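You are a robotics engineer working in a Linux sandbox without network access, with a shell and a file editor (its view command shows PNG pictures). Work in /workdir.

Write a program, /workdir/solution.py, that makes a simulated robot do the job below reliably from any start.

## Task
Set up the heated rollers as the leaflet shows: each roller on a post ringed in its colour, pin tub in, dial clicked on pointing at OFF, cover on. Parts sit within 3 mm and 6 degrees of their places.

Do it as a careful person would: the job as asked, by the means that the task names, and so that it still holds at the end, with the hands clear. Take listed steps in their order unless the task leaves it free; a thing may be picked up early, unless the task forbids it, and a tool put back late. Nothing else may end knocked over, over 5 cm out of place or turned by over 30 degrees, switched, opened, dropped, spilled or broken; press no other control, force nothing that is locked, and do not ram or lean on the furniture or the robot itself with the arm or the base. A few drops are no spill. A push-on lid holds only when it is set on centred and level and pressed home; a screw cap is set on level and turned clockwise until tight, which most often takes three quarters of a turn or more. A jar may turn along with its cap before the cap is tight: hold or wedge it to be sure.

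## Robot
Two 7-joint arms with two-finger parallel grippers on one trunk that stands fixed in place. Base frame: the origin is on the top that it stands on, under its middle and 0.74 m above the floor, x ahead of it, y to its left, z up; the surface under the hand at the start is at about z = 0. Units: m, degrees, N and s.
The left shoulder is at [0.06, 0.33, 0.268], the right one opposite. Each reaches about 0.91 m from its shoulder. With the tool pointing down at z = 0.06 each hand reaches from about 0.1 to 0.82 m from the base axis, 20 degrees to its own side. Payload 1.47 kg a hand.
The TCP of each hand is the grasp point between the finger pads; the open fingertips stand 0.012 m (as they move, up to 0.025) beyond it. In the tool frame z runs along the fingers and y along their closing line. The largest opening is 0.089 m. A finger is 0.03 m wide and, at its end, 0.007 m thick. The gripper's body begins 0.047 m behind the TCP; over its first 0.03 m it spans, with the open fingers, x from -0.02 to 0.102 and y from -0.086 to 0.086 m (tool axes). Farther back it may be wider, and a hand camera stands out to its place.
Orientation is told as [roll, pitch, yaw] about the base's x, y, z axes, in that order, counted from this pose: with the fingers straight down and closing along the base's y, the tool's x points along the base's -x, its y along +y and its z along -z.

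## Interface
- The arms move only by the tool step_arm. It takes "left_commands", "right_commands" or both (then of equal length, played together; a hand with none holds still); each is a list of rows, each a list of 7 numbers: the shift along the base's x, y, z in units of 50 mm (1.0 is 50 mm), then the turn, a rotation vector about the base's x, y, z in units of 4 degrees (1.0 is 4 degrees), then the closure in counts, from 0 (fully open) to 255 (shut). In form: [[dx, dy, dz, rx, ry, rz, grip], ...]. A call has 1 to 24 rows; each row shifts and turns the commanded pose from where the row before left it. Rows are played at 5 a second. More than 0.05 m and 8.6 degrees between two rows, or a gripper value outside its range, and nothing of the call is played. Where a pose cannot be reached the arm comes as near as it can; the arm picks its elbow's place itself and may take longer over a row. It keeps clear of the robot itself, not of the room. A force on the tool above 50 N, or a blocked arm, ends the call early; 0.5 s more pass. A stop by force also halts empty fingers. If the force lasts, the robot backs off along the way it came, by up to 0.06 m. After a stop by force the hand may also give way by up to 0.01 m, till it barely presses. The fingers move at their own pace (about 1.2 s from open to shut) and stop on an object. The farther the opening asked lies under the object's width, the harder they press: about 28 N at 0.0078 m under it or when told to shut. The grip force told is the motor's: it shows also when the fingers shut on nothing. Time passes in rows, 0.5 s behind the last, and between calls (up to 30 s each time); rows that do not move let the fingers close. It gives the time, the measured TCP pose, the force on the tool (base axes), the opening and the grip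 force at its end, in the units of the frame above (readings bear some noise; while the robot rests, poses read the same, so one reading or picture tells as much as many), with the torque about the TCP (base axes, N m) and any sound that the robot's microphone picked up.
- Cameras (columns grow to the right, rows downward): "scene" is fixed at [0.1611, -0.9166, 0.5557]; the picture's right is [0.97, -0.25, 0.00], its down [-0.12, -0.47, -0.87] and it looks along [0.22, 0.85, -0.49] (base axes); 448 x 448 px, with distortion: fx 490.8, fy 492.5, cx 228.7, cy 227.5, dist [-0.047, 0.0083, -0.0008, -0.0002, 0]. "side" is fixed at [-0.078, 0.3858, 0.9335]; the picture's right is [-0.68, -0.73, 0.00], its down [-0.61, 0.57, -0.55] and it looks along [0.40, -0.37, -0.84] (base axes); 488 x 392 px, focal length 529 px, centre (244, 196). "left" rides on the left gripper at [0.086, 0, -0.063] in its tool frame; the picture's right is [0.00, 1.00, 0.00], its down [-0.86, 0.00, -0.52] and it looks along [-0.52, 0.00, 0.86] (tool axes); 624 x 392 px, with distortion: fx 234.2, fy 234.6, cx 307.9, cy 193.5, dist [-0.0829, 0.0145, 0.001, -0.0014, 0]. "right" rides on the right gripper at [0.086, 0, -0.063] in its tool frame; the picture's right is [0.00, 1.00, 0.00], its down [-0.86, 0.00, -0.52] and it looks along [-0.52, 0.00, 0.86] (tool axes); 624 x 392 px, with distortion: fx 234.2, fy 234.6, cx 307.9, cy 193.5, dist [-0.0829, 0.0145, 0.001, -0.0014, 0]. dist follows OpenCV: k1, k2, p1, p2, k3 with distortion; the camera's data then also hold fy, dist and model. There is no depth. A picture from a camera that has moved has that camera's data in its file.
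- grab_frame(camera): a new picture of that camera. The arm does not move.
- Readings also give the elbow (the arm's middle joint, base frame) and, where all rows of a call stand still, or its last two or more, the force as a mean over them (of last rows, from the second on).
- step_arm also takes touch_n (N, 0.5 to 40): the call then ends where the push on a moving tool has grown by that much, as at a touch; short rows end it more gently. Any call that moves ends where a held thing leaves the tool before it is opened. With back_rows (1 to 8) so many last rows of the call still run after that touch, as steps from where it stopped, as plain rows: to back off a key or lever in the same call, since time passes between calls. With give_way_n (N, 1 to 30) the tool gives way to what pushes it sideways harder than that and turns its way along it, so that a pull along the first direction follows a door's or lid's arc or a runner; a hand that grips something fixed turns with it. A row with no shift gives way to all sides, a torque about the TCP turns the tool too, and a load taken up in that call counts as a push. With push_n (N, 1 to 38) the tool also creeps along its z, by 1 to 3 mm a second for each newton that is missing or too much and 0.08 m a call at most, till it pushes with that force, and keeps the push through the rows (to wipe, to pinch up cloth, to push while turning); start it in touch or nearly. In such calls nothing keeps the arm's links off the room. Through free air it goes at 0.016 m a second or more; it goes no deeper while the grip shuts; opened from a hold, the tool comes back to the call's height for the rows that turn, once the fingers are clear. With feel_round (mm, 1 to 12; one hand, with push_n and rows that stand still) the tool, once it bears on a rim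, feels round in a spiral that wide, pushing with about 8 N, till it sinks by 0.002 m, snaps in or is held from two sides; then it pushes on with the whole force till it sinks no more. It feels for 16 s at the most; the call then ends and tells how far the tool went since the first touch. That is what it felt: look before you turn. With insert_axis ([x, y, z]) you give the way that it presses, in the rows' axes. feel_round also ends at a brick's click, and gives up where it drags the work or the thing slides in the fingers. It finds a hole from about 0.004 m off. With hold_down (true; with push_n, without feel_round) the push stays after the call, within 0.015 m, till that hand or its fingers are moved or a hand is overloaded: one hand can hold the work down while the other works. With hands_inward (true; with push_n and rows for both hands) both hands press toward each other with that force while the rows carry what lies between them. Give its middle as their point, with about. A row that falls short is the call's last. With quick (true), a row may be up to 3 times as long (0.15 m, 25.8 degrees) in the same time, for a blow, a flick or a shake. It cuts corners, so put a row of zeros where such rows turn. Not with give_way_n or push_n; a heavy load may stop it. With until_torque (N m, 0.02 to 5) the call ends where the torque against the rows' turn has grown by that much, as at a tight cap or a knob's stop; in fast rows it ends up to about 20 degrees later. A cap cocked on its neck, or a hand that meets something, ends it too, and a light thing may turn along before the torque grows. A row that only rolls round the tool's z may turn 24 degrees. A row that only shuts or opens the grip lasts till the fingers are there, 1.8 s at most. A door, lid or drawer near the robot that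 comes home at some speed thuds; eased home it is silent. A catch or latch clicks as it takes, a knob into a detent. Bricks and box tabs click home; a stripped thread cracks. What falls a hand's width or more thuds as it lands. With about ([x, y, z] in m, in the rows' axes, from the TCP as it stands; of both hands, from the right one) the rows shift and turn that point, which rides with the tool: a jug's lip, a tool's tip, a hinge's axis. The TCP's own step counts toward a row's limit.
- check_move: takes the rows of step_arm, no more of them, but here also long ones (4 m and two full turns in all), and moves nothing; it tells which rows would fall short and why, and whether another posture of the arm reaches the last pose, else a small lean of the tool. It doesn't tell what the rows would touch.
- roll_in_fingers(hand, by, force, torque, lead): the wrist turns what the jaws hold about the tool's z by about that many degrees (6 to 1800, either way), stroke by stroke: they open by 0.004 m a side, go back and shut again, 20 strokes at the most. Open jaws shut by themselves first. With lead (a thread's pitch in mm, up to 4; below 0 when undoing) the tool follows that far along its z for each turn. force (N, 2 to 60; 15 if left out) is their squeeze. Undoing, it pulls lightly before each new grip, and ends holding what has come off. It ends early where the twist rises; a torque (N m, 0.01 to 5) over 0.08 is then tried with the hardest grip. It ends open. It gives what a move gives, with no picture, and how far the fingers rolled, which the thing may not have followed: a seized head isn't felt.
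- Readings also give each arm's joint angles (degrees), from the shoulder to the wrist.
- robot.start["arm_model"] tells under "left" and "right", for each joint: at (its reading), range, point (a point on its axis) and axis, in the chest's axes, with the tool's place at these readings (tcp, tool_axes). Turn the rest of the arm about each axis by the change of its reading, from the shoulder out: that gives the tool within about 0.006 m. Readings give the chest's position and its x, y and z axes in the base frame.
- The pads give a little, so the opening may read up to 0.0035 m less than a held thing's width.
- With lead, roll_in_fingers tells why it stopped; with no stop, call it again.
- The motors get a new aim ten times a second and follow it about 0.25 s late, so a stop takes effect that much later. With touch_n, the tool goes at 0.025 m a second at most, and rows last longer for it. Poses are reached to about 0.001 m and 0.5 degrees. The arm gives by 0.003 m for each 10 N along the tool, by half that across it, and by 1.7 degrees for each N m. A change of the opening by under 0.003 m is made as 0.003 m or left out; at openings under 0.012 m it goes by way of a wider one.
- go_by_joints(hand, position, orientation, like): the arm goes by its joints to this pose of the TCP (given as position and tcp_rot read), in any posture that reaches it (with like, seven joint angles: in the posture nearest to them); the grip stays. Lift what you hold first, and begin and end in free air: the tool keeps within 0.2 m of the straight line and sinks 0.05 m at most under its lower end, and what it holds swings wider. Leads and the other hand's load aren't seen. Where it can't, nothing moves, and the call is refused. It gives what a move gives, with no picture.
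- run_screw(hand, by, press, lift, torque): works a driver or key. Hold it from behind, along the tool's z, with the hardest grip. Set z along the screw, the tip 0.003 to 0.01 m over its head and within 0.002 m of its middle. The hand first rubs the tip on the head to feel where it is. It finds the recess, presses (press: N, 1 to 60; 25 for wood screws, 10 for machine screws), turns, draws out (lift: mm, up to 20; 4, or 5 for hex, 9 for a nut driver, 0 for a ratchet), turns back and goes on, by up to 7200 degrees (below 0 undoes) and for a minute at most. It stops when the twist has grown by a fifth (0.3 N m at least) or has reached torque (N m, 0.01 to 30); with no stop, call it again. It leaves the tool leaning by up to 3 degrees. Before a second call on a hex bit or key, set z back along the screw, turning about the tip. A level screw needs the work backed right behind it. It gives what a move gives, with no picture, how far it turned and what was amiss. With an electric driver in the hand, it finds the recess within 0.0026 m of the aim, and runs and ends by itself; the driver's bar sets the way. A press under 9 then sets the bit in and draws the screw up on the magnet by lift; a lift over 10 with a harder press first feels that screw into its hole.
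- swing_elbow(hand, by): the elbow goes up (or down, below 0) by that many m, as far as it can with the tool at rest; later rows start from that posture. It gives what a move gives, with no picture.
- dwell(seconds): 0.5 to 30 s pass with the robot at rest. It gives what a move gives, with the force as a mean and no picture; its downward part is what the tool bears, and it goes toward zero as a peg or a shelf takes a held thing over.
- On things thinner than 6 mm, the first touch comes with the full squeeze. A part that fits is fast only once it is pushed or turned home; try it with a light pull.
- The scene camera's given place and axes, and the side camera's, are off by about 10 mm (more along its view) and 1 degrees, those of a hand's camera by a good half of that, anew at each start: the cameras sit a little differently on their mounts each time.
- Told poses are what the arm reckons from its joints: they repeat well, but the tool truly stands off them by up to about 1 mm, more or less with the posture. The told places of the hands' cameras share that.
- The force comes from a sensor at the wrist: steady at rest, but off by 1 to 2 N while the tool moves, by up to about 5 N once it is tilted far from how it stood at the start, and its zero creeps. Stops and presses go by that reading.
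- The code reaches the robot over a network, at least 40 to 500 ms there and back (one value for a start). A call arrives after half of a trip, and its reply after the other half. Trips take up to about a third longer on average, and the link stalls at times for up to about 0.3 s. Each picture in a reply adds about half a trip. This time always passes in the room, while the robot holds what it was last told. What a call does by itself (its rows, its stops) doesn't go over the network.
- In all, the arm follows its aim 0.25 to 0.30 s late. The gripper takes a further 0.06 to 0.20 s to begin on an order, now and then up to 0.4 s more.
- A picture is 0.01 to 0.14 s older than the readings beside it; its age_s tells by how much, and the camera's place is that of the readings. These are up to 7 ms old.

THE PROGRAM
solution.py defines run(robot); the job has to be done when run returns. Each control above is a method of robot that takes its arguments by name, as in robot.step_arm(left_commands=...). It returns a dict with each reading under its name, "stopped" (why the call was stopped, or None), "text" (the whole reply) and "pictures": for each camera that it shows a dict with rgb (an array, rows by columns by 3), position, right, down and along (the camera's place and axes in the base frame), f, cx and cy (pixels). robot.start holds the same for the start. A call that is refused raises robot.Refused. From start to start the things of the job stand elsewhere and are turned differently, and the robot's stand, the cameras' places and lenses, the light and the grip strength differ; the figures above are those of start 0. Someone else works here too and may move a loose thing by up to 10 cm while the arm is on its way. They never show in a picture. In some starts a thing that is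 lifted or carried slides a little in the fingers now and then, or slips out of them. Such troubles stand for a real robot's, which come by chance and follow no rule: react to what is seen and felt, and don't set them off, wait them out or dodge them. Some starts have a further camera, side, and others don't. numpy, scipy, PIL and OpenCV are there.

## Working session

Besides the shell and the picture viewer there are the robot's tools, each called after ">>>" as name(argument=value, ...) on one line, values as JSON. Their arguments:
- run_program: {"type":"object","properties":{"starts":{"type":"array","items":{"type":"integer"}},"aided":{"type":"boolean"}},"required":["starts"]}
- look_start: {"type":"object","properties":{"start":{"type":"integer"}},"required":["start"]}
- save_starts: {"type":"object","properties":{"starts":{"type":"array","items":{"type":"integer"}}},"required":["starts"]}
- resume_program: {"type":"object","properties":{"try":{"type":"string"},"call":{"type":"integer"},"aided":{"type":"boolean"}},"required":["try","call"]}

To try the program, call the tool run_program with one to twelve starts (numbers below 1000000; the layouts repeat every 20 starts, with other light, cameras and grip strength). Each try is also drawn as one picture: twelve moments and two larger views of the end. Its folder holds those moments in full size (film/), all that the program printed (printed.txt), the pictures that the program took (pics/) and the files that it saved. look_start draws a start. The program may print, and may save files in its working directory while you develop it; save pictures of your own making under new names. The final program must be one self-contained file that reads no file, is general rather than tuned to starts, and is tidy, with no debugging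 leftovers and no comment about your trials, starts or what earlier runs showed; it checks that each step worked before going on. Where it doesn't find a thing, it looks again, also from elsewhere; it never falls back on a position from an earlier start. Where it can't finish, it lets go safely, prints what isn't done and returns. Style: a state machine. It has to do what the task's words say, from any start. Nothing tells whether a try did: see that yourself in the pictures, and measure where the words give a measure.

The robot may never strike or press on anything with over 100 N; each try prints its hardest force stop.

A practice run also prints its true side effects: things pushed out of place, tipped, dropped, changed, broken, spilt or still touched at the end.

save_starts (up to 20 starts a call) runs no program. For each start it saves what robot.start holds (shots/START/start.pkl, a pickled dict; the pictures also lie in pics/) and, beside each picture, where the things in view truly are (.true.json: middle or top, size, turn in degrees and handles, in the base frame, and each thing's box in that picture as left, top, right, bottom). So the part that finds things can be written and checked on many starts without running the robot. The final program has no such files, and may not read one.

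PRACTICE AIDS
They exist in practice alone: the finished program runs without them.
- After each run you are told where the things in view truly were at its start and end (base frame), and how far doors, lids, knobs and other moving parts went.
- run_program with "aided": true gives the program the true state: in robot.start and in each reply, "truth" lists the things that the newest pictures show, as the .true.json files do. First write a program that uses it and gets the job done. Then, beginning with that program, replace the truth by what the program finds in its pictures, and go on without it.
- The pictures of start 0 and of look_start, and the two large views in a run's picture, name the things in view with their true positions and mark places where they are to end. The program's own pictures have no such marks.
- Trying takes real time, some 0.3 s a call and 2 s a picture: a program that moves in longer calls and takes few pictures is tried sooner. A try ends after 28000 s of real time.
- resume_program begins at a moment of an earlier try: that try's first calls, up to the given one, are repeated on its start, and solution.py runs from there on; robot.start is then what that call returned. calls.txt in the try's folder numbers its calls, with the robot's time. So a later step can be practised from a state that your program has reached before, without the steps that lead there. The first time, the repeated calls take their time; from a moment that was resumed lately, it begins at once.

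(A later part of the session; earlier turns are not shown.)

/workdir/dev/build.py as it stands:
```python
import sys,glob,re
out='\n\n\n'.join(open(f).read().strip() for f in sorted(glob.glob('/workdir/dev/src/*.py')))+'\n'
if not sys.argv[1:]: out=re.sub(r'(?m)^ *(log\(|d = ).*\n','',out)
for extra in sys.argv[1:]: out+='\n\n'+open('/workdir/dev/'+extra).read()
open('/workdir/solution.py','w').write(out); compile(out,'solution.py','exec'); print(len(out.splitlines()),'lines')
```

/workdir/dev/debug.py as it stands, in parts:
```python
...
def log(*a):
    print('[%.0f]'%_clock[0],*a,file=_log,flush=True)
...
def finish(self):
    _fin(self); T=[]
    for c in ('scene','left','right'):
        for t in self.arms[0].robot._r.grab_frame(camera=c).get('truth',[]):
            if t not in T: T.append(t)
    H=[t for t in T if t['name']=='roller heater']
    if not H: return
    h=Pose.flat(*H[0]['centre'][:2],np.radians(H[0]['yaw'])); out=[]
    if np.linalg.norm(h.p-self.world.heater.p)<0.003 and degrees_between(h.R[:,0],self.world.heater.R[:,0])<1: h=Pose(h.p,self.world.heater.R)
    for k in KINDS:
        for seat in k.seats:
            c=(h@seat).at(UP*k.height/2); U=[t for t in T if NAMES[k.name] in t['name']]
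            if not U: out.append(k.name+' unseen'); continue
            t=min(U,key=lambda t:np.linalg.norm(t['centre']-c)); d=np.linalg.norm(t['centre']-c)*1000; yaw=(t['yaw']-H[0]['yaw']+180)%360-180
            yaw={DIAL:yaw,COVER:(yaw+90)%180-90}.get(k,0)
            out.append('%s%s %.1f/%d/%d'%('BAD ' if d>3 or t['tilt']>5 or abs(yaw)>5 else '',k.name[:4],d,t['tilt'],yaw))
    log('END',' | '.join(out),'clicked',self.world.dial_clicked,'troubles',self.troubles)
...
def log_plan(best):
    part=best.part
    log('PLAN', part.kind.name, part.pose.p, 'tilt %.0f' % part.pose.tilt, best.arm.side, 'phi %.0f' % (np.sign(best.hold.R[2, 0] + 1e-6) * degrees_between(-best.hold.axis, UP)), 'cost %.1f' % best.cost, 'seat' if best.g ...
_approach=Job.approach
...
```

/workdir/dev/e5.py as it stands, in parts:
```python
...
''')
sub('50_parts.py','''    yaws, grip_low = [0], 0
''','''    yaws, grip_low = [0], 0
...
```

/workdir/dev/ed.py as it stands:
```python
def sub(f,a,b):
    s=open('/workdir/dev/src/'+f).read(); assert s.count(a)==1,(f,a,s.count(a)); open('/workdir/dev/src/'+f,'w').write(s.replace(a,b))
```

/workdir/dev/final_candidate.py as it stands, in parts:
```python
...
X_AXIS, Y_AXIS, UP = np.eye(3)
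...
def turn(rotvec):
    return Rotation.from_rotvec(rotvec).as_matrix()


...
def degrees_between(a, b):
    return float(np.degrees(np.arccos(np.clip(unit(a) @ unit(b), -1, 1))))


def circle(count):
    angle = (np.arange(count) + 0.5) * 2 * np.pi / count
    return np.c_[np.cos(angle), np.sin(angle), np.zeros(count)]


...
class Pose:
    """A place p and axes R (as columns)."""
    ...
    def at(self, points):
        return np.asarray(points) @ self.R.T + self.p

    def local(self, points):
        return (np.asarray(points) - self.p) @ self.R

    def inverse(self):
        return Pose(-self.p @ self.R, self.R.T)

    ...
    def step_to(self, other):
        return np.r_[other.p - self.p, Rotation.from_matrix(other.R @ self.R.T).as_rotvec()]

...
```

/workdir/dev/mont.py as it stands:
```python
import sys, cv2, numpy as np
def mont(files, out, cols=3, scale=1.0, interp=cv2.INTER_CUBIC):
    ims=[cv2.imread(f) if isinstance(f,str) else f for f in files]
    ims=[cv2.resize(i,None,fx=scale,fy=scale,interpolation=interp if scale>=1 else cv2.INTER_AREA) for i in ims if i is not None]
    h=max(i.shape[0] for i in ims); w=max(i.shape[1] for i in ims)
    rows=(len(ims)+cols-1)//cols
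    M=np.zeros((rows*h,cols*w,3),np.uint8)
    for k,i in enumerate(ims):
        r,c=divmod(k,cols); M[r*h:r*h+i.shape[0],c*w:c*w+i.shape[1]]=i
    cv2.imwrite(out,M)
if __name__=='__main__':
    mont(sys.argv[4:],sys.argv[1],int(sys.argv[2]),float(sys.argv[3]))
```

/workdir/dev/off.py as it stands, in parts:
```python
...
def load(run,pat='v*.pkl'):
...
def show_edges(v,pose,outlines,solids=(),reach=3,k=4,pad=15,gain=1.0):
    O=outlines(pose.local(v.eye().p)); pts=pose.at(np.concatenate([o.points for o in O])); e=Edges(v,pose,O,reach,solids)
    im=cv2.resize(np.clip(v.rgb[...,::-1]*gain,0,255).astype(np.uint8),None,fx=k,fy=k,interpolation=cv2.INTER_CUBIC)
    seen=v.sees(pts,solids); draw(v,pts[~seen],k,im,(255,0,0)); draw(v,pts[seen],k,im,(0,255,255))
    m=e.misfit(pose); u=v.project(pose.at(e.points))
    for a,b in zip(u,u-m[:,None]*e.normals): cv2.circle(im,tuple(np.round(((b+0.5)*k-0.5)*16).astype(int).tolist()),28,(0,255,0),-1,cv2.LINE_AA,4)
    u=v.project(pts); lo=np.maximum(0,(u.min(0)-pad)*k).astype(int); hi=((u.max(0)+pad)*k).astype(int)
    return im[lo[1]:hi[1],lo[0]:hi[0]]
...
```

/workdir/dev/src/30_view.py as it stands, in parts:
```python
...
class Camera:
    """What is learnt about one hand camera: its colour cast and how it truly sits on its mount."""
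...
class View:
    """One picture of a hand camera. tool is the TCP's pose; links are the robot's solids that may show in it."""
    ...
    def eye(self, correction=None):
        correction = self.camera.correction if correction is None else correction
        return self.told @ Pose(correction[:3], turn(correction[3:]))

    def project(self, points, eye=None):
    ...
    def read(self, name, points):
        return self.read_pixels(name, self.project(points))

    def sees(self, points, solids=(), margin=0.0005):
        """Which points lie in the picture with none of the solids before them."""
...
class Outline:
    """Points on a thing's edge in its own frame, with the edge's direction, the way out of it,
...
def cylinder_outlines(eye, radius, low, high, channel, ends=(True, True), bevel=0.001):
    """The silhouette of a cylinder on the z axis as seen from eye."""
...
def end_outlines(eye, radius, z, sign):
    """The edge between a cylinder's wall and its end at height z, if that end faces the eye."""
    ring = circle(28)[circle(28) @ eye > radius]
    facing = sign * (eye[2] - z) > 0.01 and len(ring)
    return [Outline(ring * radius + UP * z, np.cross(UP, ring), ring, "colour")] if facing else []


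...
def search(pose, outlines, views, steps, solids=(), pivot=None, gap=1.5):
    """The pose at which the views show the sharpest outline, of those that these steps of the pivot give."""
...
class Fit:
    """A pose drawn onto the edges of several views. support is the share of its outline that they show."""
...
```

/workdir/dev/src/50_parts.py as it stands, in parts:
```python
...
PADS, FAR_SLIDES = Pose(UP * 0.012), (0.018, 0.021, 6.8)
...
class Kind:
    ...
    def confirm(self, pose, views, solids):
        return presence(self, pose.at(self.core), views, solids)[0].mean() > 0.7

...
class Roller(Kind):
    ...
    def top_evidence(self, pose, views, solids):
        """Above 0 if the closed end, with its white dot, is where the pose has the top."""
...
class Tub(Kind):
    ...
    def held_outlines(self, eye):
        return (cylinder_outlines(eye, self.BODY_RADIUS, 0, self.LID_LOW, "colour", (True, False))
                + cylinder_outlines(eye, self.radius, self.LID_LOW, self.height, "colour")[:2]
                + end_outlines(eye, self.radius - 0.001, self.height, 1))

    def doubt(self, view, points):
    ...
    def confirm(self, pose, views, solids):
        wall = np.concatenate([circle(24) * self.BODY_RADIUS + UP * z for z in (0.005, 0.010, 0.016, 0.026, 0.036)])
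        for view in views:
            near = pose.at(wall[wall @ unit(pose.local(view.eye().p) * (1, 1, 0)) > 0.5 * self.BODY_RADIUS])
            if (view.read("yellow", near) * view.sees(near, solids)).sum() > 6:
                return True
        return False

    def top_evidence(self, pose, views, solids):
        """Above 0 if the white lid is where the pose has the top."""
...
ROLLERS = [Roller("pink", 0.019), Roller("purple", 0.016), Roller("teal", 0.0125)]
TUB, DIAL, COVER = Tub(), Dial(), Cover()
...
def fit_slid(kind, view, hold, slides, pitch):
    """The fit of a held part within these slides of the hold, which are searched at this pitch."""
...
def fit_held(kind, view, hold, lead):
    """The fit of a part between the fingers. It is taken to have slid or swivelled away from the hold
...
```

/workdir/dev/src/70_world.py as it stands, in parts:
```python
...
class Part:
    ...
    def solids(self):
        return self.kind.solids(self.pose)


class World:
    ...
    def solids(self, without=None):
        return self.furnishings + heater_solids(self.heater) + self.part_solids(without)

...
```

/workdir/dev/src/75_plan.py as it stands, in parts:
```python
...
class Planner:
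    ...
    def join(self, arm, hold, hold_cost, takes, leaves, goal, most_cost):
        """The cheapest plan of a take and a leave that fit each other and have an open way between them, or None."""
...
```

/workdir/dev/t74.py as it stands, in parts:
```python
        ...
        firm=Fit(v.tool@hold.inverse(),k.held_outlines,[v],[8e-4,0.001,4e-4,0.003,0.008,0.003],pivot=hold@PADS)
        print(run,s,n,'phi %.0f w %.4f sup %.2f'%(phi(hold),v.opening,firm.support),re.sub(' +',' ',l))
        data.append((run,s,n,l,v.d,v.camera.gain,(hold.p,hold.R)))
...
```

```bash
cd /workdir/dev; cat > t75.py <<'E'
from off import *
D=[d for d in pickle.load(open('/tmp/tubs.pkl','rb')) if not d[3].startswith('k')]
def mk(d):
    cam=Camera(d[5]); cam.correction=d[4]['correction']; cam.calibrated=True
    return View(d[4]['pic'],cam,Pose(*d[4]['tool']),d[4]['opening']),Pose(*d[6])
ALL=[(d,)+mk(d) for d in D]
import re
def clean(l):
    m=re.search(r'before \[(.*?)\] after.*true (\d+) before (\d+)',l); return np.abs(np.array(m[1].split(),float)).max()<2 and abs(int(m[2])-int(m[3]))<2
GOOD=[a for a in ALL if clean(a[0][3])]
if __name__=='__main__':
  print(len(ALL),len(GOOD))
  # mean unwrapped front profile and silhouette images
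  ims=[]
  for d,v,h in GOOD[::7][:12]:
    pose=v.tool@h.inverse(); e=pose.local(v.eye().p); a0=np.arctan2(e[1],e[0])
    A,Z=np.meshgrid(a0+np.linspace(-1.2,1.2,150),np.arange(0.060,-0.006,-0.0002))
    P=np.stack([0.023*np.cos(A),0.023*np.sin(A),Z],-1)
    im=cv2.remap(v.rgb[...,::-1].copy(),v.project(pose.at(P)).astype(np.float32),None,cv2.INTER_CUBIC)
    for z in range(0,60,10): cv2.line(im,(0,int((60-z)*5)),(20,int((60-z)*5)),(0,0,255))
    R,A=np.meshgrid(np.arange(0.018,0.030,0.0001),a0+np.linspace(0,2*np.pi,330))
    P=np.stack([R*np.cos(A),R*np.sin(A),R*0+0.050],-1)
    im2=cv2.remap(v.rgb[...,::-1].copy(),v.project(pose.at(P)).astype(np.float32),None,cv2.INTER_CUBIC); im2[::4,60]=(0,0,255); im2[::4,50]=(255,0,0)
    ims.append(np.hstack([im,im2[:len(im)]]))
  cv2.imwrite('/workdir/view/a.png',np.vstack([np.hstack(ims[:6]),np.hstack(ims[6:12])]))
E
python t75.py
```

```text
98 86
```

View /workdir/view/a.png

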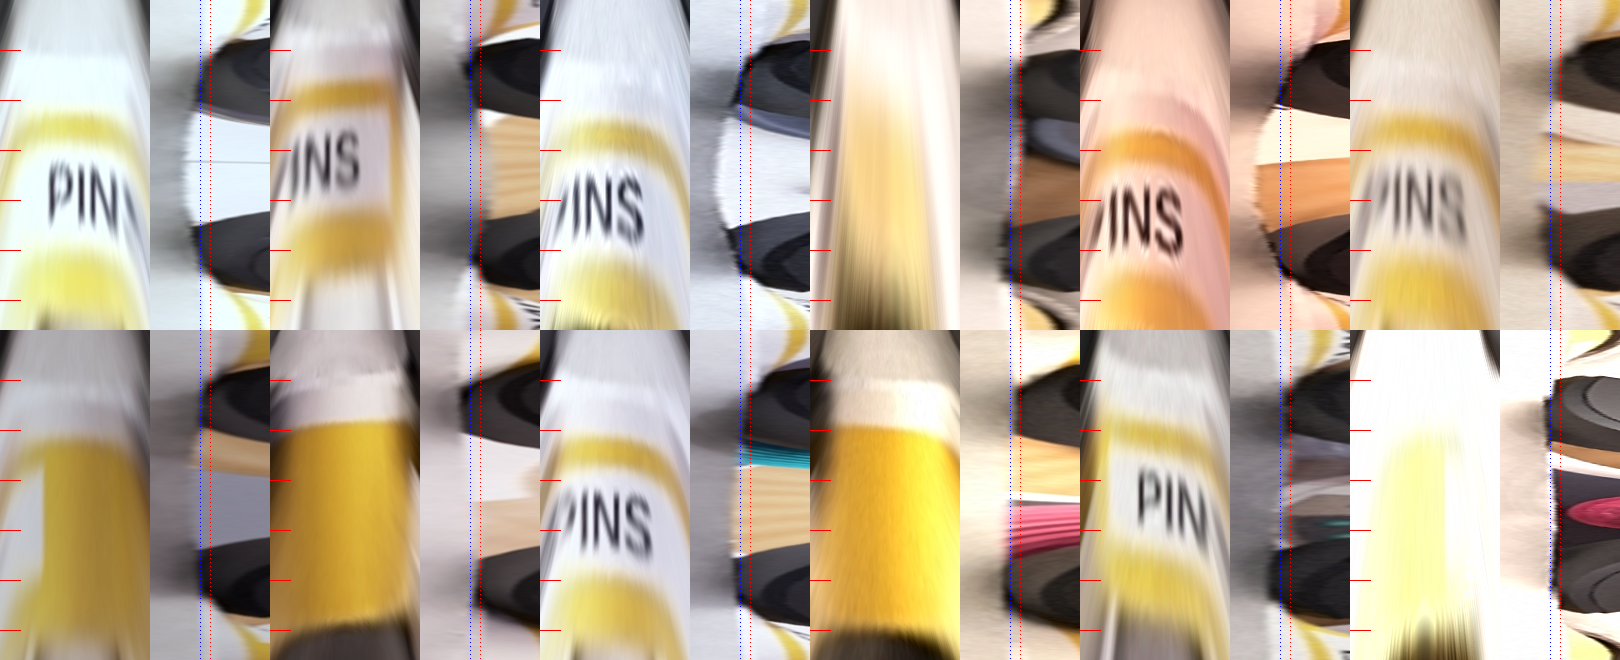

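```bash
cd /workdir/dev; cat > t76.py <<'E'
from t75 import *
def model(rb,rl,low,re_,z0,H=0.050,bev=0.001):
    def f(eye):
        return (cylinder_outlines(eye, rb, z0, low, "colour", (True, False))
                + cylinder_outlines(eye, rl, low, H, "colour",bevel=bev)[:2]
                + end_outlines(eye, re_, H, 1))
    return f
def score(f,S=GOOD):
    return np.array([Fit(v.tool@h.inverse(),f,[v],[8e-4,0.001,4e-4,0.003,0.008,0.003],pivot=h@PADS).support for d,v,h in S])
if __name__=='__main__':
  p=np.array([.023,.024,.042,.023,0,.050,.001]); s=score(model(*p)); print(s.mean(),s.min(),flush=True)
  p=np.array([.0225,.023,.041,.0225,0,.050,.0005]); s=score(model(*p)); best=s.mean(); print(best,s.min(),flush=True)
  steps=np.array([.0003,.0003,.001,.0003,.001,0,.0005])
  for it in range(3):
    for i in np.flatnonzero(steps):
      for sg in(1,-1):
        moved=False
        while True:
          q=p.copy(); q[i]+=sg*steps[i]; s=score(model(*q))
          if s.mean()>best+0.001: p,best,moved=q,s.mean(),True; print(p*1000,best,np.sort(s)[:3],flush=True)
          else: break
        if moved: break
E
OMP_NUM_THREADS=1 timeout 570 python t76.py
```

```text
0.6636607831122838 0.1702127659574468
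0.6087089649155288 0.20754716981132076
[22.8 23.  41.  22.5  0.  50.   0.5] 0.6355370818022329 [0.234  0.25   0.2553]
[23.1 23.  41.  22.5  0.  50.   0.5] 0.6567001163196015 [0.2128 0.283  0.3673]
[23.4 23.  41.  22.5  0.  50.   0.5] 0.6641189544286866 [0.234  0.3208 0.3617]
[23.4 23.3 41.  22.5  0.  50.   0.5] 0.7005417296089235 [0.234  0.3269 0.3673]
```

```bash
cd /workdir/dev; cat > t77.py <<'E'
from t75 import *
import off
variant=sys.argv[1]
k=TUB
def new_out(self,eye):
    return (cylinder_outlines(eye, .0234, 0, .041, "colour", (True, False))
        + cylinder_outlines(eye, .0233, .041, .05, "colour",bevel=.0005)[:2]+ end_outlines(eye, .0225, .05, 1))
def new_out2(self,eye):
    lid=cylinder_outlines(eye, .0233, .041, .05, "colour",bevel=.0005)[:2]; lid[0].channel="white"
    return (cylinder_outlines(eye, .0234, 0, .041, "colour", (True, False))+ lid+ end_outlines(eye, .0225, .05, 1))
if 'B' in variant: Tub.held_outlines=new_out
if 'C' in variant: Tub.held_outlines=new_out2
wall=np.concatenate([circle(24)*.023+UP*z for z in (0.003,0.007,0.016,0.026,0.038)])
def beyond(view,pose,before):
    eye=view.eye().p; b=eye+3*(before.at(wall)-eye)
    return (view.read("yellow",b)*view.sees(b,k.solids(pose),0.002)).sum()
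def fit_held2(kind, view, hold, lead):
    best = firm = Fit(view.tool @ hold.inverse(), kind.held_outlines, [view], [8e-4, 0.001, 4e-4, 0.003, 0.008, 0.003], pivot=hold @ PADS)
    hold, needed = firm.pose.inverse() @ view.tool, firm.support + lead
    ok=lambda f:'S' not in variant or beyond(view,f.pose,firm.pose)<3
    slid = fit_slid(kind, view, hold, kind.slides, 0.001)
    support = slid.hits[0] / max(slid.expected[0], firm.expected[0], 12)
    if support > needed and ok(slid): best, needed = slid, support
    for angle in kind.swivels if needed < 0.85 else ():
        slid = fit_slid(kind, view, hold @ PADS @ Pose(R=turn(Y_AXIS * angle)) @ PADS.inverse(), FAR_SLIDES, 0.0015)
        support = slid.hits[0] / max(slid.expected[0], firm.expected[0], 33) - 0.05
        if support > max(needed, 0.55) and kind.confirm(slid.pose, [view], ()) and ok(slid): best, needed = slid, support
    return best
def err(a,b): 
    d=a.p-b.p; return np.hypot(*(d@b.R)[:2])*1000,abs(d@b.axis)*1000,degrees_between(a.axis,b.axis)
rng=np.random.default_rng(0); res={'still':[],'jit':[],'slid':[]}
for d,v,h in GOOD:
    true=v.tool@h.inverse()
    for name,st in (('still',np.zeros(6)),('jit',rng.normal(size=6)*[.001,.0005,.001,0,.015,0]),('slid',rng.uniform(-1,1,6)*[.007,0,.008,0,.25,0])):
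        hh=h@PADS@Pose(st[:3],turn(st[3:]))@PADS.inverse()
        f=fit_held2(k,v,hh,0.22); e=err(f.pose,true); res[name].append(e)
        if name!='slid' and (e[0]>3.5 or e[2]>6): print(name,d[0],d[2],np.round(e,1))
for n,r in res.items():
    r=np.array(r); print(variant,n,'median',np.median(r,0).round(1),'bad',((r[:,0]>3.5)|(r[:,2]>6)).sum(),'of',len(r))
E
export OMP_NUM_THREADS=1; (timeout 280 python t77.py A > /tmp/a1.txt 2>&1; timeout 280 python t77.py B >> /tmp/a1.txt 2>&1) & (timeout 280 python t77.py AS > /tmp/a2.txt 2>&1;  timeout 280 python t77.py C >> /tmp/a2.txt 2>&1); wait; cat /tmp/a1.txt /tmp/a2.txt
```

```text
jit 023_start308 106 [13.8  2.  15.8]
jit 025_start400 66 [10.9  2.7 14.4]
jit 025_start402 70 [ 8.7  0.8 16.3]
jit 025_start405 78 [ 8.6  3.9 18.1]
jit 025_start406 65 [10.2  2.2 12.7]
jit 027_start508 68 [ 4.8  0.8 11.1]
still 032_start2028 83 [14.7  1.2 20. ]
A still median [1.1 0.2 0.2] bad 1 of 86
A jit median [1.1 0.7 0.6] bad 6 of 86
A slid median [1.9 2.  4.5] bad 38 of 86
jit 022_start203 72 [ 4.7  6.8 17.4]
jit 025_start406 65 [5.7 1.2 9.9]
still 025_start416 64 [1.4 8.  7.1]
jit 025_start416 64 [1.3 7.1 6.4]
B still median [1.1 0.2 0.2] bad 1 of 86
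B jit median [1.1 0.6 0.5] bad 3 of 86
B slid median [1.8 2.4 5.2] bad 39 of 86
jit 025_start400 66 [10.9  2.7 14.4]
jit 025_start402 70 [ 8.7  0.8 16.3]
jit 025_start405 78 [ 8.6  3.9 18.1]
jit 025_start406 65 [10.2  2.2 12.7]
jit 027_start508 68 [ 4.8  0.8 11.1]
still 032_start2028 83 [14.7  1.2 20. ]
AS still median [1.1 0.2 0.2] bad 1 of 86
AS jit median [1.1 0.7 0.6] bad 5 of 86
AS slid median [1.9 2.  4.5] bad 38 of 86
jit 025_start406 65 [ 4.5  6.6 12.8]
still 025_start416 64 [1.4 8.  7.1]
jit 025_start416 64 [1.2 6.7 6.3]
still 026_start405 79 [ 1.8  7.2 10.8]
C still median [1.1 0.2 0.2] bad 2 of 86
C jit median [1.1 0.6 0.4] bad 2 of 86
C slid median [1.6 1.5 1.3] bad 31 of 86
```

```bash
cd /workdir/dev; python - <<'E'
s=open('t77.py').read()
s=s.replace("wall=np.concatenate","""HUES['straw']=(50,12,0.2,0.35)
def near_ring(eye,z,sign):
    ring=circle(28)[circle(28)@eye>.0234]
    return Outline(ring*.0234+UP*z,np.cross(UP,ring),sign*UP,'white')
def new_out3(self,eye):
    return new_out2(self,eye)+[near_ring(eye,.034,1),near_ring(eye,.012,-1)]
def new_out4(self,eye):
    o=new_out2(self,eye); o[0].channel='straw'
    return new_out2(self,eye)+o[:1]+[o[-3]]
def new_out5(self,eye):
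    lid=cylinder_outlines(eye, .0233, .041, .05, "colour",bevel=.0005)[:2]; lid[0].channel="white"
    body=cylinder_outlines(eye, .0234, 0, .041, "colour", (True, False))
    return body[:1]*2+cylinder_outlines(eye, .0234, 0.01, .025, "colour", (False, False))+ lid*2+ end_outlines(eye, .0225, .05, 1)
if 'D' in variant: Tub.held_outlines=new_out3
if 'E' in variant: Tub.held_outlines=new_out4
if 'F' in variant: Tub.held_outlines=new_out5
wall=np.concatenate""")
s=s.replace('view.read("yellow",b)','view.read("straw",b)')
open('t77.py','w').write(s)
E
export OMP_NUM_THREADS=1; (for v in CS D DS; do timeout 190 python t77.py $v; done > /tmp/a1.txt 2>&1) & (for v in ES F FS; do timeout 190 python t77.py $v; done > /tmp/a2.txt 2>&1); wait; cat /tmp/a1.txt /tmp/a2.txt
```

```text
jit 025_start406 65 [ 4.5  6.6 12.8]
still 025_start416 64 [1.4 8.  7.1]
jit 025_start416 64 [1.2 6.7 6.3]
still 026_start405 79 [ 1.8  7.2 10.8]
CS still median [1.1 0.2 0.2] bad 2 of 86
CS jit median [1.1 0.6 0.4] bad 2 of 86
CS slid median [1.6 1.5 1.3] bad 31 of 86
```

```bash
cd /workdir/dev; export OMP_NUM_THREADS=1; cat > t78.py <<'E'
from t75 import *
ims=[]
for d,v,h in GOOD:
    if (d[0],d[2]) in(('025_start416',64),('026_start405',79),('025_start406',65),('022_start203',72)):
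        ims.append(cv2.resize(show_edges(v,v.tool@h.inverse(),TUB.held_outlines,k=4,pad=25),(480,560)))
cv2.imwrite('/workdir/view/a.png',np.hstack(ims))
E
python t78.py; (timeout 540 python -u t77.py DS > /tmp/a1.txt 2>&1) & (timeout 540 python -u t77.py FS > /tmp/a2.txt 2>&1); wait; cat /tmp/a1.txt /tmp/a2.txt
```

```text
still 025_start416 64 [1.3 7.5 6.8]
jit 025_start416 64 [1.1 6.6 6.3]
DS still median [1.1 0.2 0.2] bad 1 of 86
DS jit median [1.1 0.5 0.4] bad 1 of 86
DS slid median [1.6 1.6 2.4] bad 32 of 86
jit 025_start406 65 [5.4 0.5 6.1]
FS still median [1.1 0.3 0.3] bad 0 of 86
FS jit median [1.1 0.5 0.4] bad 1 of 86
FS slid median [1.4 1.  0.7] bad 27 of 86
```

View /workdir/view/a.png

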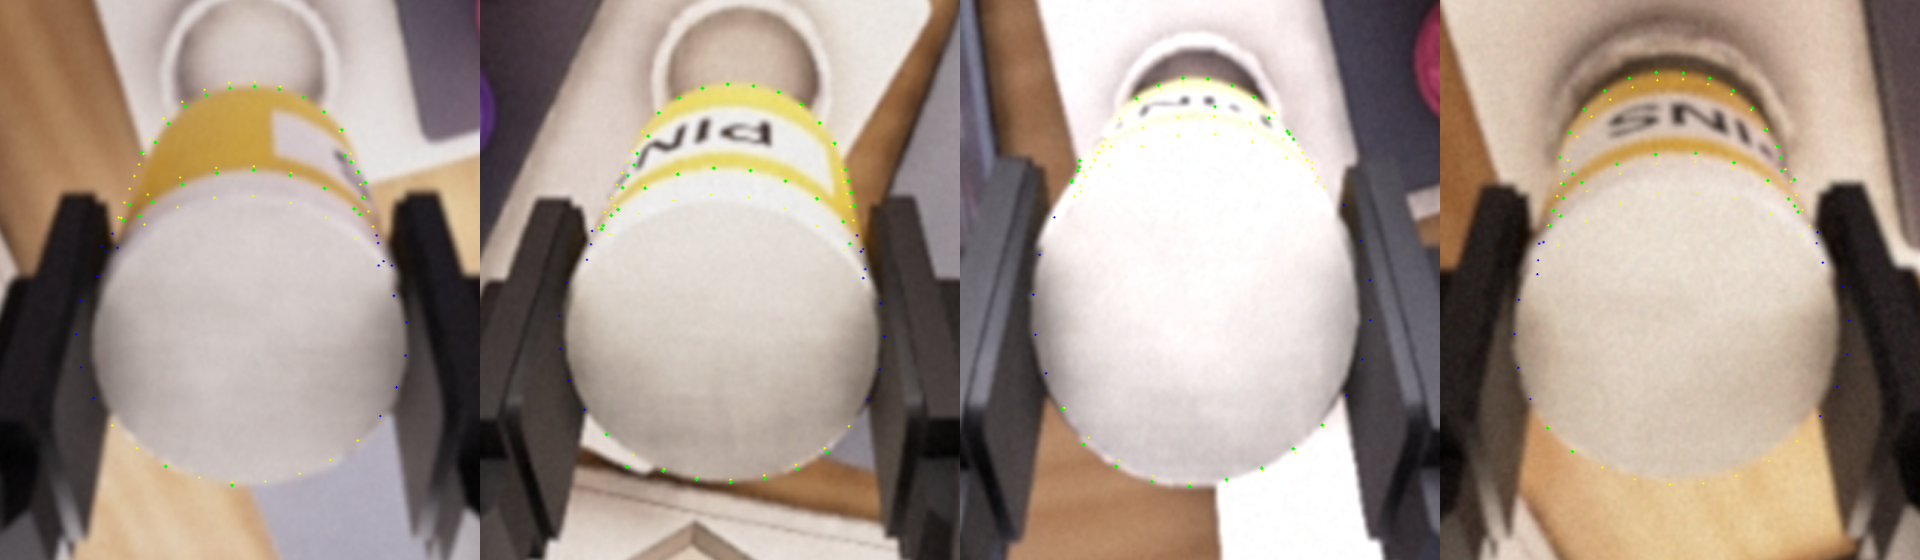

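```bash
cd /workdir/dev; export OMP_NUM_THREADS=1; python - <<'E'
s=open('t77.py').read()
s=s.replace("if 'D' in variant","""def new_out6(self,eye):
    low_rim, high_rim = cylinder_outlines(eye, .0233, .041, .05, "colour",bevel=.0005)[:2]; low_rim.channel="white"
    foot=cylinder_outlines(eye, .0234, 0, .041, "colour", (True, False))[0]
    return [foot,low_rim,high_rim]*2+cylinder_outlines(eye, .0234, 0.005, .025, "colour", (False, False))
if 'G' in variant: Tub.held_outlines=new_out6
if 'D' in variant""")
open('t77.py','w').write(s)
E
(timeout 540 python -u t77.py F > /tmp/a1.txt 2>&1) & (timeout 540 python -u t77.py G > /tmp/a2.txt 2>&1); wait; cat /tmp/a1.txt /tmp/a2.txt
```

```text
jit 025_start405 78 [11.6  3.8 13.6]
jit 025_start406 65 [5.4 0.5 6.1]
F still median [1.1 0.3 0.3] bad 0 of 86
F jit median [1.1 0.5 0.4] bad 2 of 86
F slid median [1.4 1.  0.7] bad 26 of 86
jit 027_start508 68 [4.8 2.6 5. ]
G still median [1.1 0.3 0.3] bad 0 of 86
G jit median [1.1 0.5 0.4] bad 1 of 86
G slid median [1.4 0.8 0.8] bad 23 of 86
```

```bash
cd /workdir/dev; export OMP_NUM_THREADS=1; python - <<'E'
from ed import sub
sub('50_parts.py','''        return (cylinder_outlines(eye, self.BODY_RADIUS, 0, self.LID_LOW, "colour", (True, False))
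                + cylinder_outlines(eye, self.radius, self.LID_LOW, self.height, "colour")[:2]
                + end_outlines(eye, self.radius - 0.001, self.height, 1))
''','''        """The rims count double, since the sides tell little of how it sits and the label's edges can mimic them."""
        radius, lid_low = self.radius - 0.0007, self.LID_LOW - 0.001
        rims = [cylinder_outlines(eye, radius, 0, lid_low, "colour")[0],
                cylinder_outlines(eye, radius, lid_low, self.height, "white", bevel=0.0005)[0],
                cylinder_outlines(eye, radius, lid_low, self.height, "colour", bevel=0.0005)[1]]
        return 2 * rims + cylinder_outlines(eye, radius, 0.005, 0.025, "colour", (False, False))
''')
E
cat > t79.py <<'E'
from t75 import *
S=[]
for d,v,h in ALL:
    for lead in (0.22,0.1):
        f=fit_held(TUB,v,h,lead); p=v.tool@h.inverse(); S.append(f.support)
        st=(h@PADS).step_to(f.pose.inverse()@v.tool@PADS)
        if not clean(d[3]) or f.support<0.35 or np.linalg.norm(st[:3])>0.003 or np.linalg.norm(st[3:])>0.06:
            print(d[0],d[2],lead,'sup %.2f'%f.support,((f.pose.at(UP*.025)-p.at(UP*.025))@v.tool.R*1000).round(1),'tilt %.0f'%f.pose.tilt,'ev %.1f'%TUB.top_evidence(f.pose,[v],()),'|',re.sub(' +',' ',re.sub(r'after \[.*?\]','',d[3])),flush=True)
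print(np.sort(S)[:8].round(2),np.median(S))
E
(timeout 540 python -u t77.py A > /tmp/a1.txt 2>&1) & (timeout 540 python -u t79.py > /tmp/a2.txt 2>&1); wait; cat /tmp/a1.txt /tmp/a2.txt
```

```text
jit 025_start405 78 [11.4  3.1 13.8]
jit 025_start406 65 [5.2 0.6 5.9]
jit 027_start508 68 [12.8  5.7 12.8]
A still median [1.1 0.3 0.2] bad 0 of 86
A jit median [1.1 0.4 0.3] bad 3 of 86
A slid median [1.3 0.8 0.6] bad 22 of 86
020_start105 78 0.22 sup 0.88 [0.9 0.1 0.6] tilt 15 ev 2.0 |  before [-0.4 -0.1 11.7] tilt true 15 before 0 after 15 SLIDE
020_start105 78 0.1 sup 0.88 [0.9 0.1 0.6] tilt 15 ev 2.0 |  before [-0.4 -0.1 11.7] tilt true 15 before 0 after 15 SLIDE
023_start304 69 0.22 sup 0.95 [ 0.7 -1.4 -0.3] tilt 1 ev 1.8 |  before [ 0. 2. -0.2] tilt true 1 before 0 after 0 
023_start304 69 0.1 sup 0.95 [ 0.7 -1.4 -0.3] tilt 1 ev 1.8 |  before [ 0. 2. -0.2] tilt true 1 before 0 after 0 
023_start319 75 0.22 sup 0.78 [-1.5  0.8  0.2] tilt 0 ev 1.6 |  before [ 1. -1.5 0.4] tilt true 2 before 0 after 0 
023_start319 75 0.1 sup 0.78 [-1.5  0.8  0.2] tilt 0 ev 1.6 |  before [ 1. -1.5 0.4] tilt true 2 before 0 after 0 
025_start407 81 0.22 sup 0.86 [ 0.  -0.8 -1.2] tilt 4 ev 2.3 |  before [-4.4 0.8 3.8] tilt true 4 before 0 after 0 SLIDE
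025_start407 81 0.1 sup 0.86 [ 0.  -0.8 -1.2] tilt 4 ev 2.3 |  before [-4.4 0.8 3.8] tilt true 4 before 0 after 0 SLIDE
025_start407 82 0.22 sup 0.69 [-2.8  0.1  0.2] tilt 1 ev 2.5 |  before [-5.3 0.6 1.5] tilt true 1 before 0 after 0 SLIDE
025_start407 82 0.1 sup 0.85 [-4.3  0.   1.3] tilt 1 ev 2.4 |  before [-5.3 0.6 1.5] tilt true 1 before 0 after 0 SLIDE
026_start412 65 0.22 sup 0.60 [1.7 0.3 0.1] tilt 0 ev 1.8 |  before [-1.2 -0.3 5.7] tilt true 1 before 0 after 0 SLIDE
026_start412 65 0.1 sup 0.77 [-6.8 -0.1  7.3] tilt 8 ev 1.8 |  before [-1.2 -0.3 5.7] tilt true 1 before 0 after 0 SLIDE
026_start412 66 0.22 sup 0.95 [-0.8  0.4  4.8] tilt 1 ev 1.9 |  before [-3.1 -0.4 5.9] tilt true 0 before 0 after 3 SLIDE
026_start412 66 0.1 sup 0.95 [-0.8  0.4  4.8] tilt 1 ev 1.9 |  before [-3.1 -0.4 5.9] tilt true 0 before 0 after 3 SLIDE
027_start510 84 0.22 sup 0.83 [0.7 0.6 1.1] tilt 0 ev 1.8 |  before [-1.3 -0. 2.4] tilt true 0 before 0 after 1 SLIDE
027_start510 84 0.1 sup 0.83 [0.7 0.6 1.1] tilt 0 ev 1.8 |  before [-1.3 -0. 2.4] tilt true 0 before 0 after 1 SLIDE
027_start510 85 0.22 sup 0.94 [1.2 0.3 1.3] tilt 0 ev 1.8 |  before [-2.2 0.2 1. ] tilt true 0 before 0 after 0 
027_start510 85 0.1 sup 0.94 [1.2 0.3 1.3] tilt 0 ev 1.8 |  before [-2.2 0.2 1. ] tilt true 0 before 0 after 0 
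032_start2028 84 0.22 sup 0.62 [ 0.  -0.8 -0.1] tilt 0 ev 2.1 |  before [ 6.1 -1.2 0.7] tilt true 20 before 0 after 0 SLIDE
032_start2028 84 0.1 sup 0.62 [ 0.  -0.8 -0.1] tilt 0 ev 2.1 |  before [ 6.1 -1.2 0.7] tilt true 20 before 0 after 0 SLIDE
032_start2028 85 0.22 sup 0.50 [ 0.3 -0.5 -0.1] tilt 0 ev 2.1 |  before [6.7 0.3 1.5] tilt true 20 before 0 after 0 SLIDE
032_start2028 85 0.1 sup 0.50 [ 0.3 -0.5 -0.1] tilt 0 ev 2.1 |  before [6.7 0.3 1.5] tilt true 20 before 0 after 0 SLIDE
032_start2028 106 0.22 sup 0.67 [ 0.  -1.1 -0.3] tilt 1 ev 1.2 |  before [-0.1 -0.4 -0.6] tilt true 2 before 0 after 1 
032_start2028 106 0.1 sup 0.67 [ 0.  -1.1 -0.3] tilt 1 ev 1.2 |  before [-0.1 -0.4 -0.6] tilt true 2 before 0 after 1 
[0.5  0.5  0.56 0.56 0.6  0.62 0.62 0.62] 0.8645927601809955
```

```bash
cd /workdir/dev; grep -n "def calibrate" -A32 src/40_heater.py; grep -n "def fit_heater" -A8 src/40_heater.py
```

```text
117:def calibrate(camera, views, pose):
118-    """Find how the camera sits on its mount from its views of the heater. Gives the heater's fit."""
119-    spread = np.r_[0.03, 0.03, 0.0003, 0.001, 0.001, 0.2, [0.006] * 3, [0.012] * 3] / 6
120-    state = np.r_[np.zeros(6), camera.correction]
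121-    posts = post_solids(pose, POST_TOP - 0.006)
122-    for reach in (14, 10, 7, 4, 2.5, 2):
123-        now = pose.nudged(state[:6])
124-        camera.correction = state[6:]
125-        edges = [Edges(view, now, heater_outlines(now.local(view.eye().p)), reach, posts) for view in views]
126-        state = solve_robust(
127-            lambda x: np.concatenate([e.misfit(pose.nudged(x[:6]), e.view.eye(x[6:])) for e in edges]),
128-            state, lambda x: x / spread, 0.6 * reach)
129-        posts = post_solids(pose.nudged(state[:6]), POST_TOP - 0.006)
130-    camera.correction, camera.calibrated = state[6:], True
131-    return fit_heater(pose.nudged(state[:6]), views, [1e-4] * 6, reaches=(2,))
132-
133-
113:def fit_heater(pose, views, spread, solids=(), reaches=(6, 4, 2.5, 2)):
114-    return Fit(pose, heater_outlines, views, spread, post_solids(pose, POST_TOP - 0.006) + list(solids), reaches)
115-
116-
117-def calibrate(camera, views, pose):
118-    """Find how the camera sits on its mount from its views of the heater. Gives the heater's fit."""
119-    spread = np.r_[0.03, 0.03, 0.0003, 0.001, 0.001, 0.2, [0.006] * 3, [0.012] * 3] / 6
120-    state = np.r_[np.zeros(6), camera.correction]
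121-    posts = post_solids(pose, POST_TOP - 0.006)
```

```bash
cd /workdir/dev; cat > debug_resume.py <<'E'
_cal=calibrate; _posts=post_solids
def calibrate(camera,views,pose):
    global post_solids
    post_solids=lambda p,*a: [s for k in ROLLERS for seat in k.seats for s in k.solids(p@seat)]
    try: fit=_cal(camera,views,pose)
    finally: post_solids=_posts
    log('CAL',fit.support,fit.pose.p); fit.support=max(fit.support,0.71) if fit.support>0.5 else fit.support
    return fit
E
sed -i 's/    if not H: return/    if not H or not self.world.heater: return/' debug.py; python build.py debug.py debug_resume.py
```

```text
2477 lines
```

>>> resume_program(try="030_start2028", call=436, aided=true)

```text
start 2028: the program ran to its end; ended at 1060 s after 234 calls; force stops 0; side effects: none; picture: runs/033_start2028/film.png
truly, at the start (base frame, m): roller heater middle [0.338, -0.185, 0.051], turned -88.0 degrees; pink hair roller middle [0.403, 0.257, 0.042], turned 5.0 degrees; pink hair roller middle [0.358, 0.102, 0.042], turned 1.0 degrees; pink hair roller middle [0.283, 0.251, 0.042], turned 75.0 degrees; purple hair roller middle [0.496, 0.199, 0.016], turned -100.0 degrees; purple hair roller middle [0.424, 0.085, 0.042], turned -128.0 degrees; purple hair roller middle [0.191, 0.197, 0.016], turned 90.0 degrees; purple hair roller middle [0.2, 0.089, 0.034], turned -175.0 degrees; teal hair roller middle [0.438, 0.135, 0.042], turned 5.0 degrees; teal hair roller middle [0.34, 0.25, 0.042], turned -90.0 degrees; teal hair roller middle [0.354, 0.053, 0.042], turned 144.0 degrees; teal hair roller middle [0.356, 0.173, 0.042], turned -36.0 degrees; pin tub middle [0.24, -0.476, 0.033], turned -78.0 degrees; roller cover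 middle [0.399, -0.501, 0.065], turned -90.0 degrees; heat dial middle [0.241, -0.557, 0.017], turned 18.0 degrees; roller set leaflet middle [0.61, -0.175, 0.133], turned -90.0 degrees
truly, at the end (base frame, m): roller heater middle [0.338, -0.185, 0.051], turned -88.0 degrees; pink hair roller middle [0.39, -0.071, 0.084], turned -7.0 degrees; pink hair roller middle [0.395, -0.211, 0.084], turned 13.0 degrees; pink hair roller middle [0.392, -0.14, 0.084], turned -7.0 degrees; purple hair roller middle [0.336, -0.171, 0.084], turned 14.0 degrees; purple hair roller middle [0.334, -0.115, 0.084], turned -142.0 degrees; purple hair roller middle [0.337, -0.227, 0.084], turned 0.0 degrees; purple hair roller middle [0.331, -0.059, 0.084], turned 155.0 degrees; teal hair roller middle [0.276, -0.062, 0.084], turned 1.0 degrees; teal hair roller middle [0.278, -0.117, 0.084], turned -100.0 degrees; teal hair roller middle [0.281, -0.229, 0.084], turned 161.0 degrees; teal hair roller middle [0.279, -0.173, 0.084], turned -40.0 degrees; pin tub middle [0.395, -0.307, 0.067], turned -31.0 degrees; roller cover middle [0.337, -0.144, 0.099], turned -88.0 degrees; heat dial middle [0.293, -0.311, 0.051], turned -88.0 degrees; pink t-shirt middle [0.388, 0.431, 0.048], its own corners (two of the hem, then the upper outer ends) [[0.38, 0.525, 0.008], [0.407, 0.421, 0.006], [0.259, 0.511, 0.016], [0.448, 0.5, 0.005]], the middle of its top edge [0.355, 0.32, 0.008], 12% lying open
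The heated rollers are set up.
```

```bash
cd /workdir/dev; grep -E "CAL|FOUND|PLAN|TROUBLE|END|TRUEHOLD" ../runs/033_start2028/log.txt | cut -c1-200; t=$(grep -m1 PLAN ../runs/033_start2028/log.txt | tr -d '[' | cut -d']' -f1); W=150 ./lg 033_start2028 $t $((t+52)) 'seated\|go_b'
```

```text
[719] CAL 0.9769673704414588 [ 0.3381 -0.1842 -0.    ]
[736] CAL 0.9597540525433202 [ 0.3381 -0.1842 -0.    ]
[763] CAL 0.971042471042471 [ 0.3389 -0.1852 -0.    ]
[783] CAL 0.9671428571428572 [ 0.3388 -0.185  -0.    ]
[783] FOUND [('purp', [0.564, 0.067, 0.016], 90, np.True_), ('pin ', [0.24, -0.474, 0.008], 0, np.True_), ('dial', [0.242, -0.554, 0.008], 0, np.True_), ('cove', [0.399, -0.499, 0.008], 0, True)]
[806] PLAN purple roller [0.564  0.0673 0.016 ] tilt 90 left phi 90 cost 11.3 (array([0.424, 0.09 , 0.024]), 90)  [ 23.  15.  -7. 105.  37.  53.  94.]
[833] TRUEHOLD purp before [-1.6  0.1  1. ] after [-0.5 -0.   0.8] tilt true 89 before 90 after 90 
[842] PLAN purple roller [0.424 0.09  0.024] tilt 90 right phi -30 cost 3.1 seat  [ 72.   3.   1. 130. -77.  59. 125.]
[871] TRUEHOLD purp before [-0.7  0.7  0.4] after [-0.4  1.3  0.3] tilt true 1 before 0 after 0 
[874] TRUEHOLD purp before [-0.   0.6 -0.1] after [ 0.   1.  -0.1] tilt true 1 before 0 after 0 
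[887] PLAN pin tub [ 0.2405 -0.4739  0.008 ] tilt 0 right phi 15 cost 1.3 seat  [-32. -36.   0. 150.  -7.  79. 155.]
[911] TRUEHOLD pin  before [-0.1  0.5 -0.1] after [ 0.9 -0.5  0.4] tilt true 1 before 0 after 0 
[914] TRUEHOLD pin  before [ 0.7 -0.6  0.5] after [ 0.6 -1.   0.7] tilt true 1 before 0 after 0 
[925] PLAN dial [ 0.242  -0.5545  0.008 ] tilt 0 right phi 15 cost 3.9 seat  [-41. -27.   0. 149. -14.  67. 128.]
[949] TRUEHOLD dial before [-0.3  0.2  0.2] after [-2.4 -0.5 -0.2] tilt true 0 before 0 after 0 
[952] TRUEHOLD dial before [-1.7 -1.1 -0.6] after [-2.1 -1.2 -0.7] tilt true 0 before 0 after 0 
[1000] PLAN cover [ 0.3994 -0.4992  0.008 ] tilt 0 right phi 0 cost 0.2 seat  [-27. -19.  -0. 129.   0.  70.  63.]
[1022] TRUEHOLD cove before [ 2.1 -0.  -0.1] after [ 2.4  0.1 -0. ] tilt true 0 before 0 after 0 
[1025] TRUEHOLD cove before [ 2.5  0.2 -0.2] after [ 2.5  0.4 -0.2] tilt true 1 before 0 after 0 
[1059] END pink 0.8/0/0 | pink 0.4/0/0 | pink 0.7/0/0 | purp 0.3/0/0 | purp 0.9/0/0 | purp 0.7/0/0 | purp 0.8/0/0 | teal 1.5/0/0 | teal 0.8/0/0 | teal 0.5/0/0 | teal 0.7/0/0 | pin  1.2/0/0 | dial 1.1/
[806] PLAN purple roller [0.564  0.0673 0.016 ] tilt 90 left phi 90 cost 11.3 (array([0.424, 0.09 , 0.024]), 90)  [ 23.  15.  -7. 105.  37.  53.  94.]
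[806] STATE approach s005
[810]   step l 1  [0.3296, 0.5503, 0.3599] [0.2, -0.1, 134.8] F [0.2, -0.1, -0.1] w 0.0776   
[816]   step l 5  [0.5963, 0.0799, 0.0787] [0.0, -30.0, -81.7] F [0.1, -0.1, 0.2] w 0.0776   
[817] LOOK 19 left look
[817] refit sup 1.00 [50] [ 0.756  -0.0512  0.0584] [ 0.001  -0.007  -0.0404] ev 0.0
[817] STATE grasp s006
[818]   step l 1  [0.5964, 0.08, 0.079] [0.0, -30.0, -81.8] F [0.2, 0.0, 0.2] w 0.0776   
[821]   step l 13 {'touch_n': 4} [0.5984, 0.0793, 0.0297] [0.0, -30.0, -81.7] F [0.0, 0.1, 0.3] w 0.0776   
[823]   step l 1  [0.5982, 0.0794, 0.0297] [0.0, -30.0, -81.8] F [0.0, 0.2, 0.6] w 0.0675   
[823] STATE carry s007
[825]   step l 5  [0.5985, 0.0801, 0.0794] [0.0, -30.0, -81.7] F [0.1, 0.0, -0.2] w 0.0675   
[826]   step l 5  [0.5975, 0.0795, 0.2239] [0.0, -30.0, -81.7] F [0.1, 0.0, -0.1] w 0.0675   
[830] STATE set_aside s008
[832]   step l 5  [0.3915, 0.0909, 0.0902] [0.0, 0.2, 90.1] F [0.2, -0.2, -0.1] w 0.0675   
[833] LOOK 20 left look
[833] hold [25] [26] [ 0.2 -1.1 -0.1] [ 0. -0.  0.]
[833] TRUEHOLD purp before [-1.6  0.1  1. ] after [-0.5 -0.   0.8] tilt true 89 before 90 after 90 
[834]   step l 1  [0.3896, 0.0894, 0.0887] [0.1, 0.2, 89.6] F [0.3, -0.1, -0.2] w 0.0675   
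[838]   step l 14 {'touch_n': 3} [0.3892, 0.0893, 0.0405] [-0.4, 0.0, 90.2] F [0.4, -0.3, 0.7] w 0.0675  TOUCH 14
[838] STATE release s009
[839]   step l 1  [0.3892, 0.0893, 0.0404] [-0.4, 0.0, 90.2] F [0.2, -0.2, 0.0] w 0.0784   
[840]   step l 5  [0.3888, 0.0892, 0.0906] [-0.5, 0.0, 90.2] F [0.2, -0.3, -0.1] w 0.0784   
[842]   step l 3  [0.3885, 0.09, 0.1785] [-0.4, 0.1, 90.1] F [0.3, -0.3, 0.2] w 0.0784   
[842] STATE choose s010
[842] PLAN purple roller [0.424 0.09  0.024] tilt 90 right phi -30 cost 3.1 seat  [ 72.   3.   1. 130. -77.  59. 125.]
[842] STATE approach s011
[847]   step r 1  [0.3297, -0.55, 0.3599] [-0.2, 0.1, 135.1] F [-0.1, 0.5, -0.1] w 0.0423   
[855]   step r 5  [0.3572, 0.0903, 0.0875] [0.0, 60.1, 179.9] F [1.4, 1.3, 1.8] w 0.0423   
[856] LOOK 21 right look
[856] refit sup 0.81 [52] [-0.4222  1.2579 -0.0005] [-0.      0.0005  0.1466] ev 0.0
[856] STATE grasp s012
[857]   step r 1  [0.3583, 0.0906, 0.0875] [0.0, 60.1, 179.9] F [1.3, 1.5, 1.9] w 0.0423   
```

```bash
cd /workdir/dev; export OMP_NUM_THREADS=1; sed -i "s/'STEEP' \* bool(best.contact.steep)/'STEEP' * bool(best.contact.steep) + 'ENDS' * (best.width != part.kind.width)/" sim.py debug.py
python - <<'E' > /tmp/runs.txt
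import glob,os
best={}
for f in sorted(glob.glob('/workdir/runs/02[3-7]_*/log.txt')):
    r=f.split('/')[-2]
    if 'STATE choose' in open(f).read(): best[int(r.split('start')[1])%20]=r
print(' '.join(best[k] for k in sorted(best)))
E
cat /tmp/runs.txt; R=($(cat /tmp/runs.txt)); (timeout 570 python sim.py ${R[@]:0:10} > /tmp/a1.txt 2>&1) & (timeout 570 python sim.py ${R[@]:10} > /tmp/a2.txt 2>&1); wait; cat /tmp/a1.txt /tmp/a2.txt | grep -E "^0|plans|ENDS|TROUBLE|Error" | cut -c1-150 | paste -sd' ' | sed 's/ 02/\n02/g'
```

```text
025_start400 025_start401 025_start402 027_start503 027_start504 027_start525 025_start406 027_start507 027_start508 026_start409 027_start510 026_start411 027_start512 027_start513 027_start514 027_start515 025_start416 025_start417 027_start518 027_start519
025_start400   14 plans 46s oracle 0
025_start401   14 plans 25s oracle 0
025_start402   15 plans 86s oracle 0
027_start503   15 plans 167s oracle 0
027_start504   15 plans 49s oracle 0
027_start525   16 plans 67s oracle 0
025_start406   14 plans 23s oracle 0
027_start507   14 plans 78s oracle 105
027_start510   15 plans 67s oracle 0
026_start411   15 plans 32s oracle 0
027_start512   14 plans 43s oracle 0
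027_start513   15 plans 60s oracle 0
027_start514   14 plans 73s oracle 0
027_start515   15 plans 35s oracle 0
025_start416   14 plans 87s oracle 36
025_start417   14 plans 24s oracle 0
027_start518   15 plans 65s oracle 0
027_start519   14 plans 19s oracle 0
```

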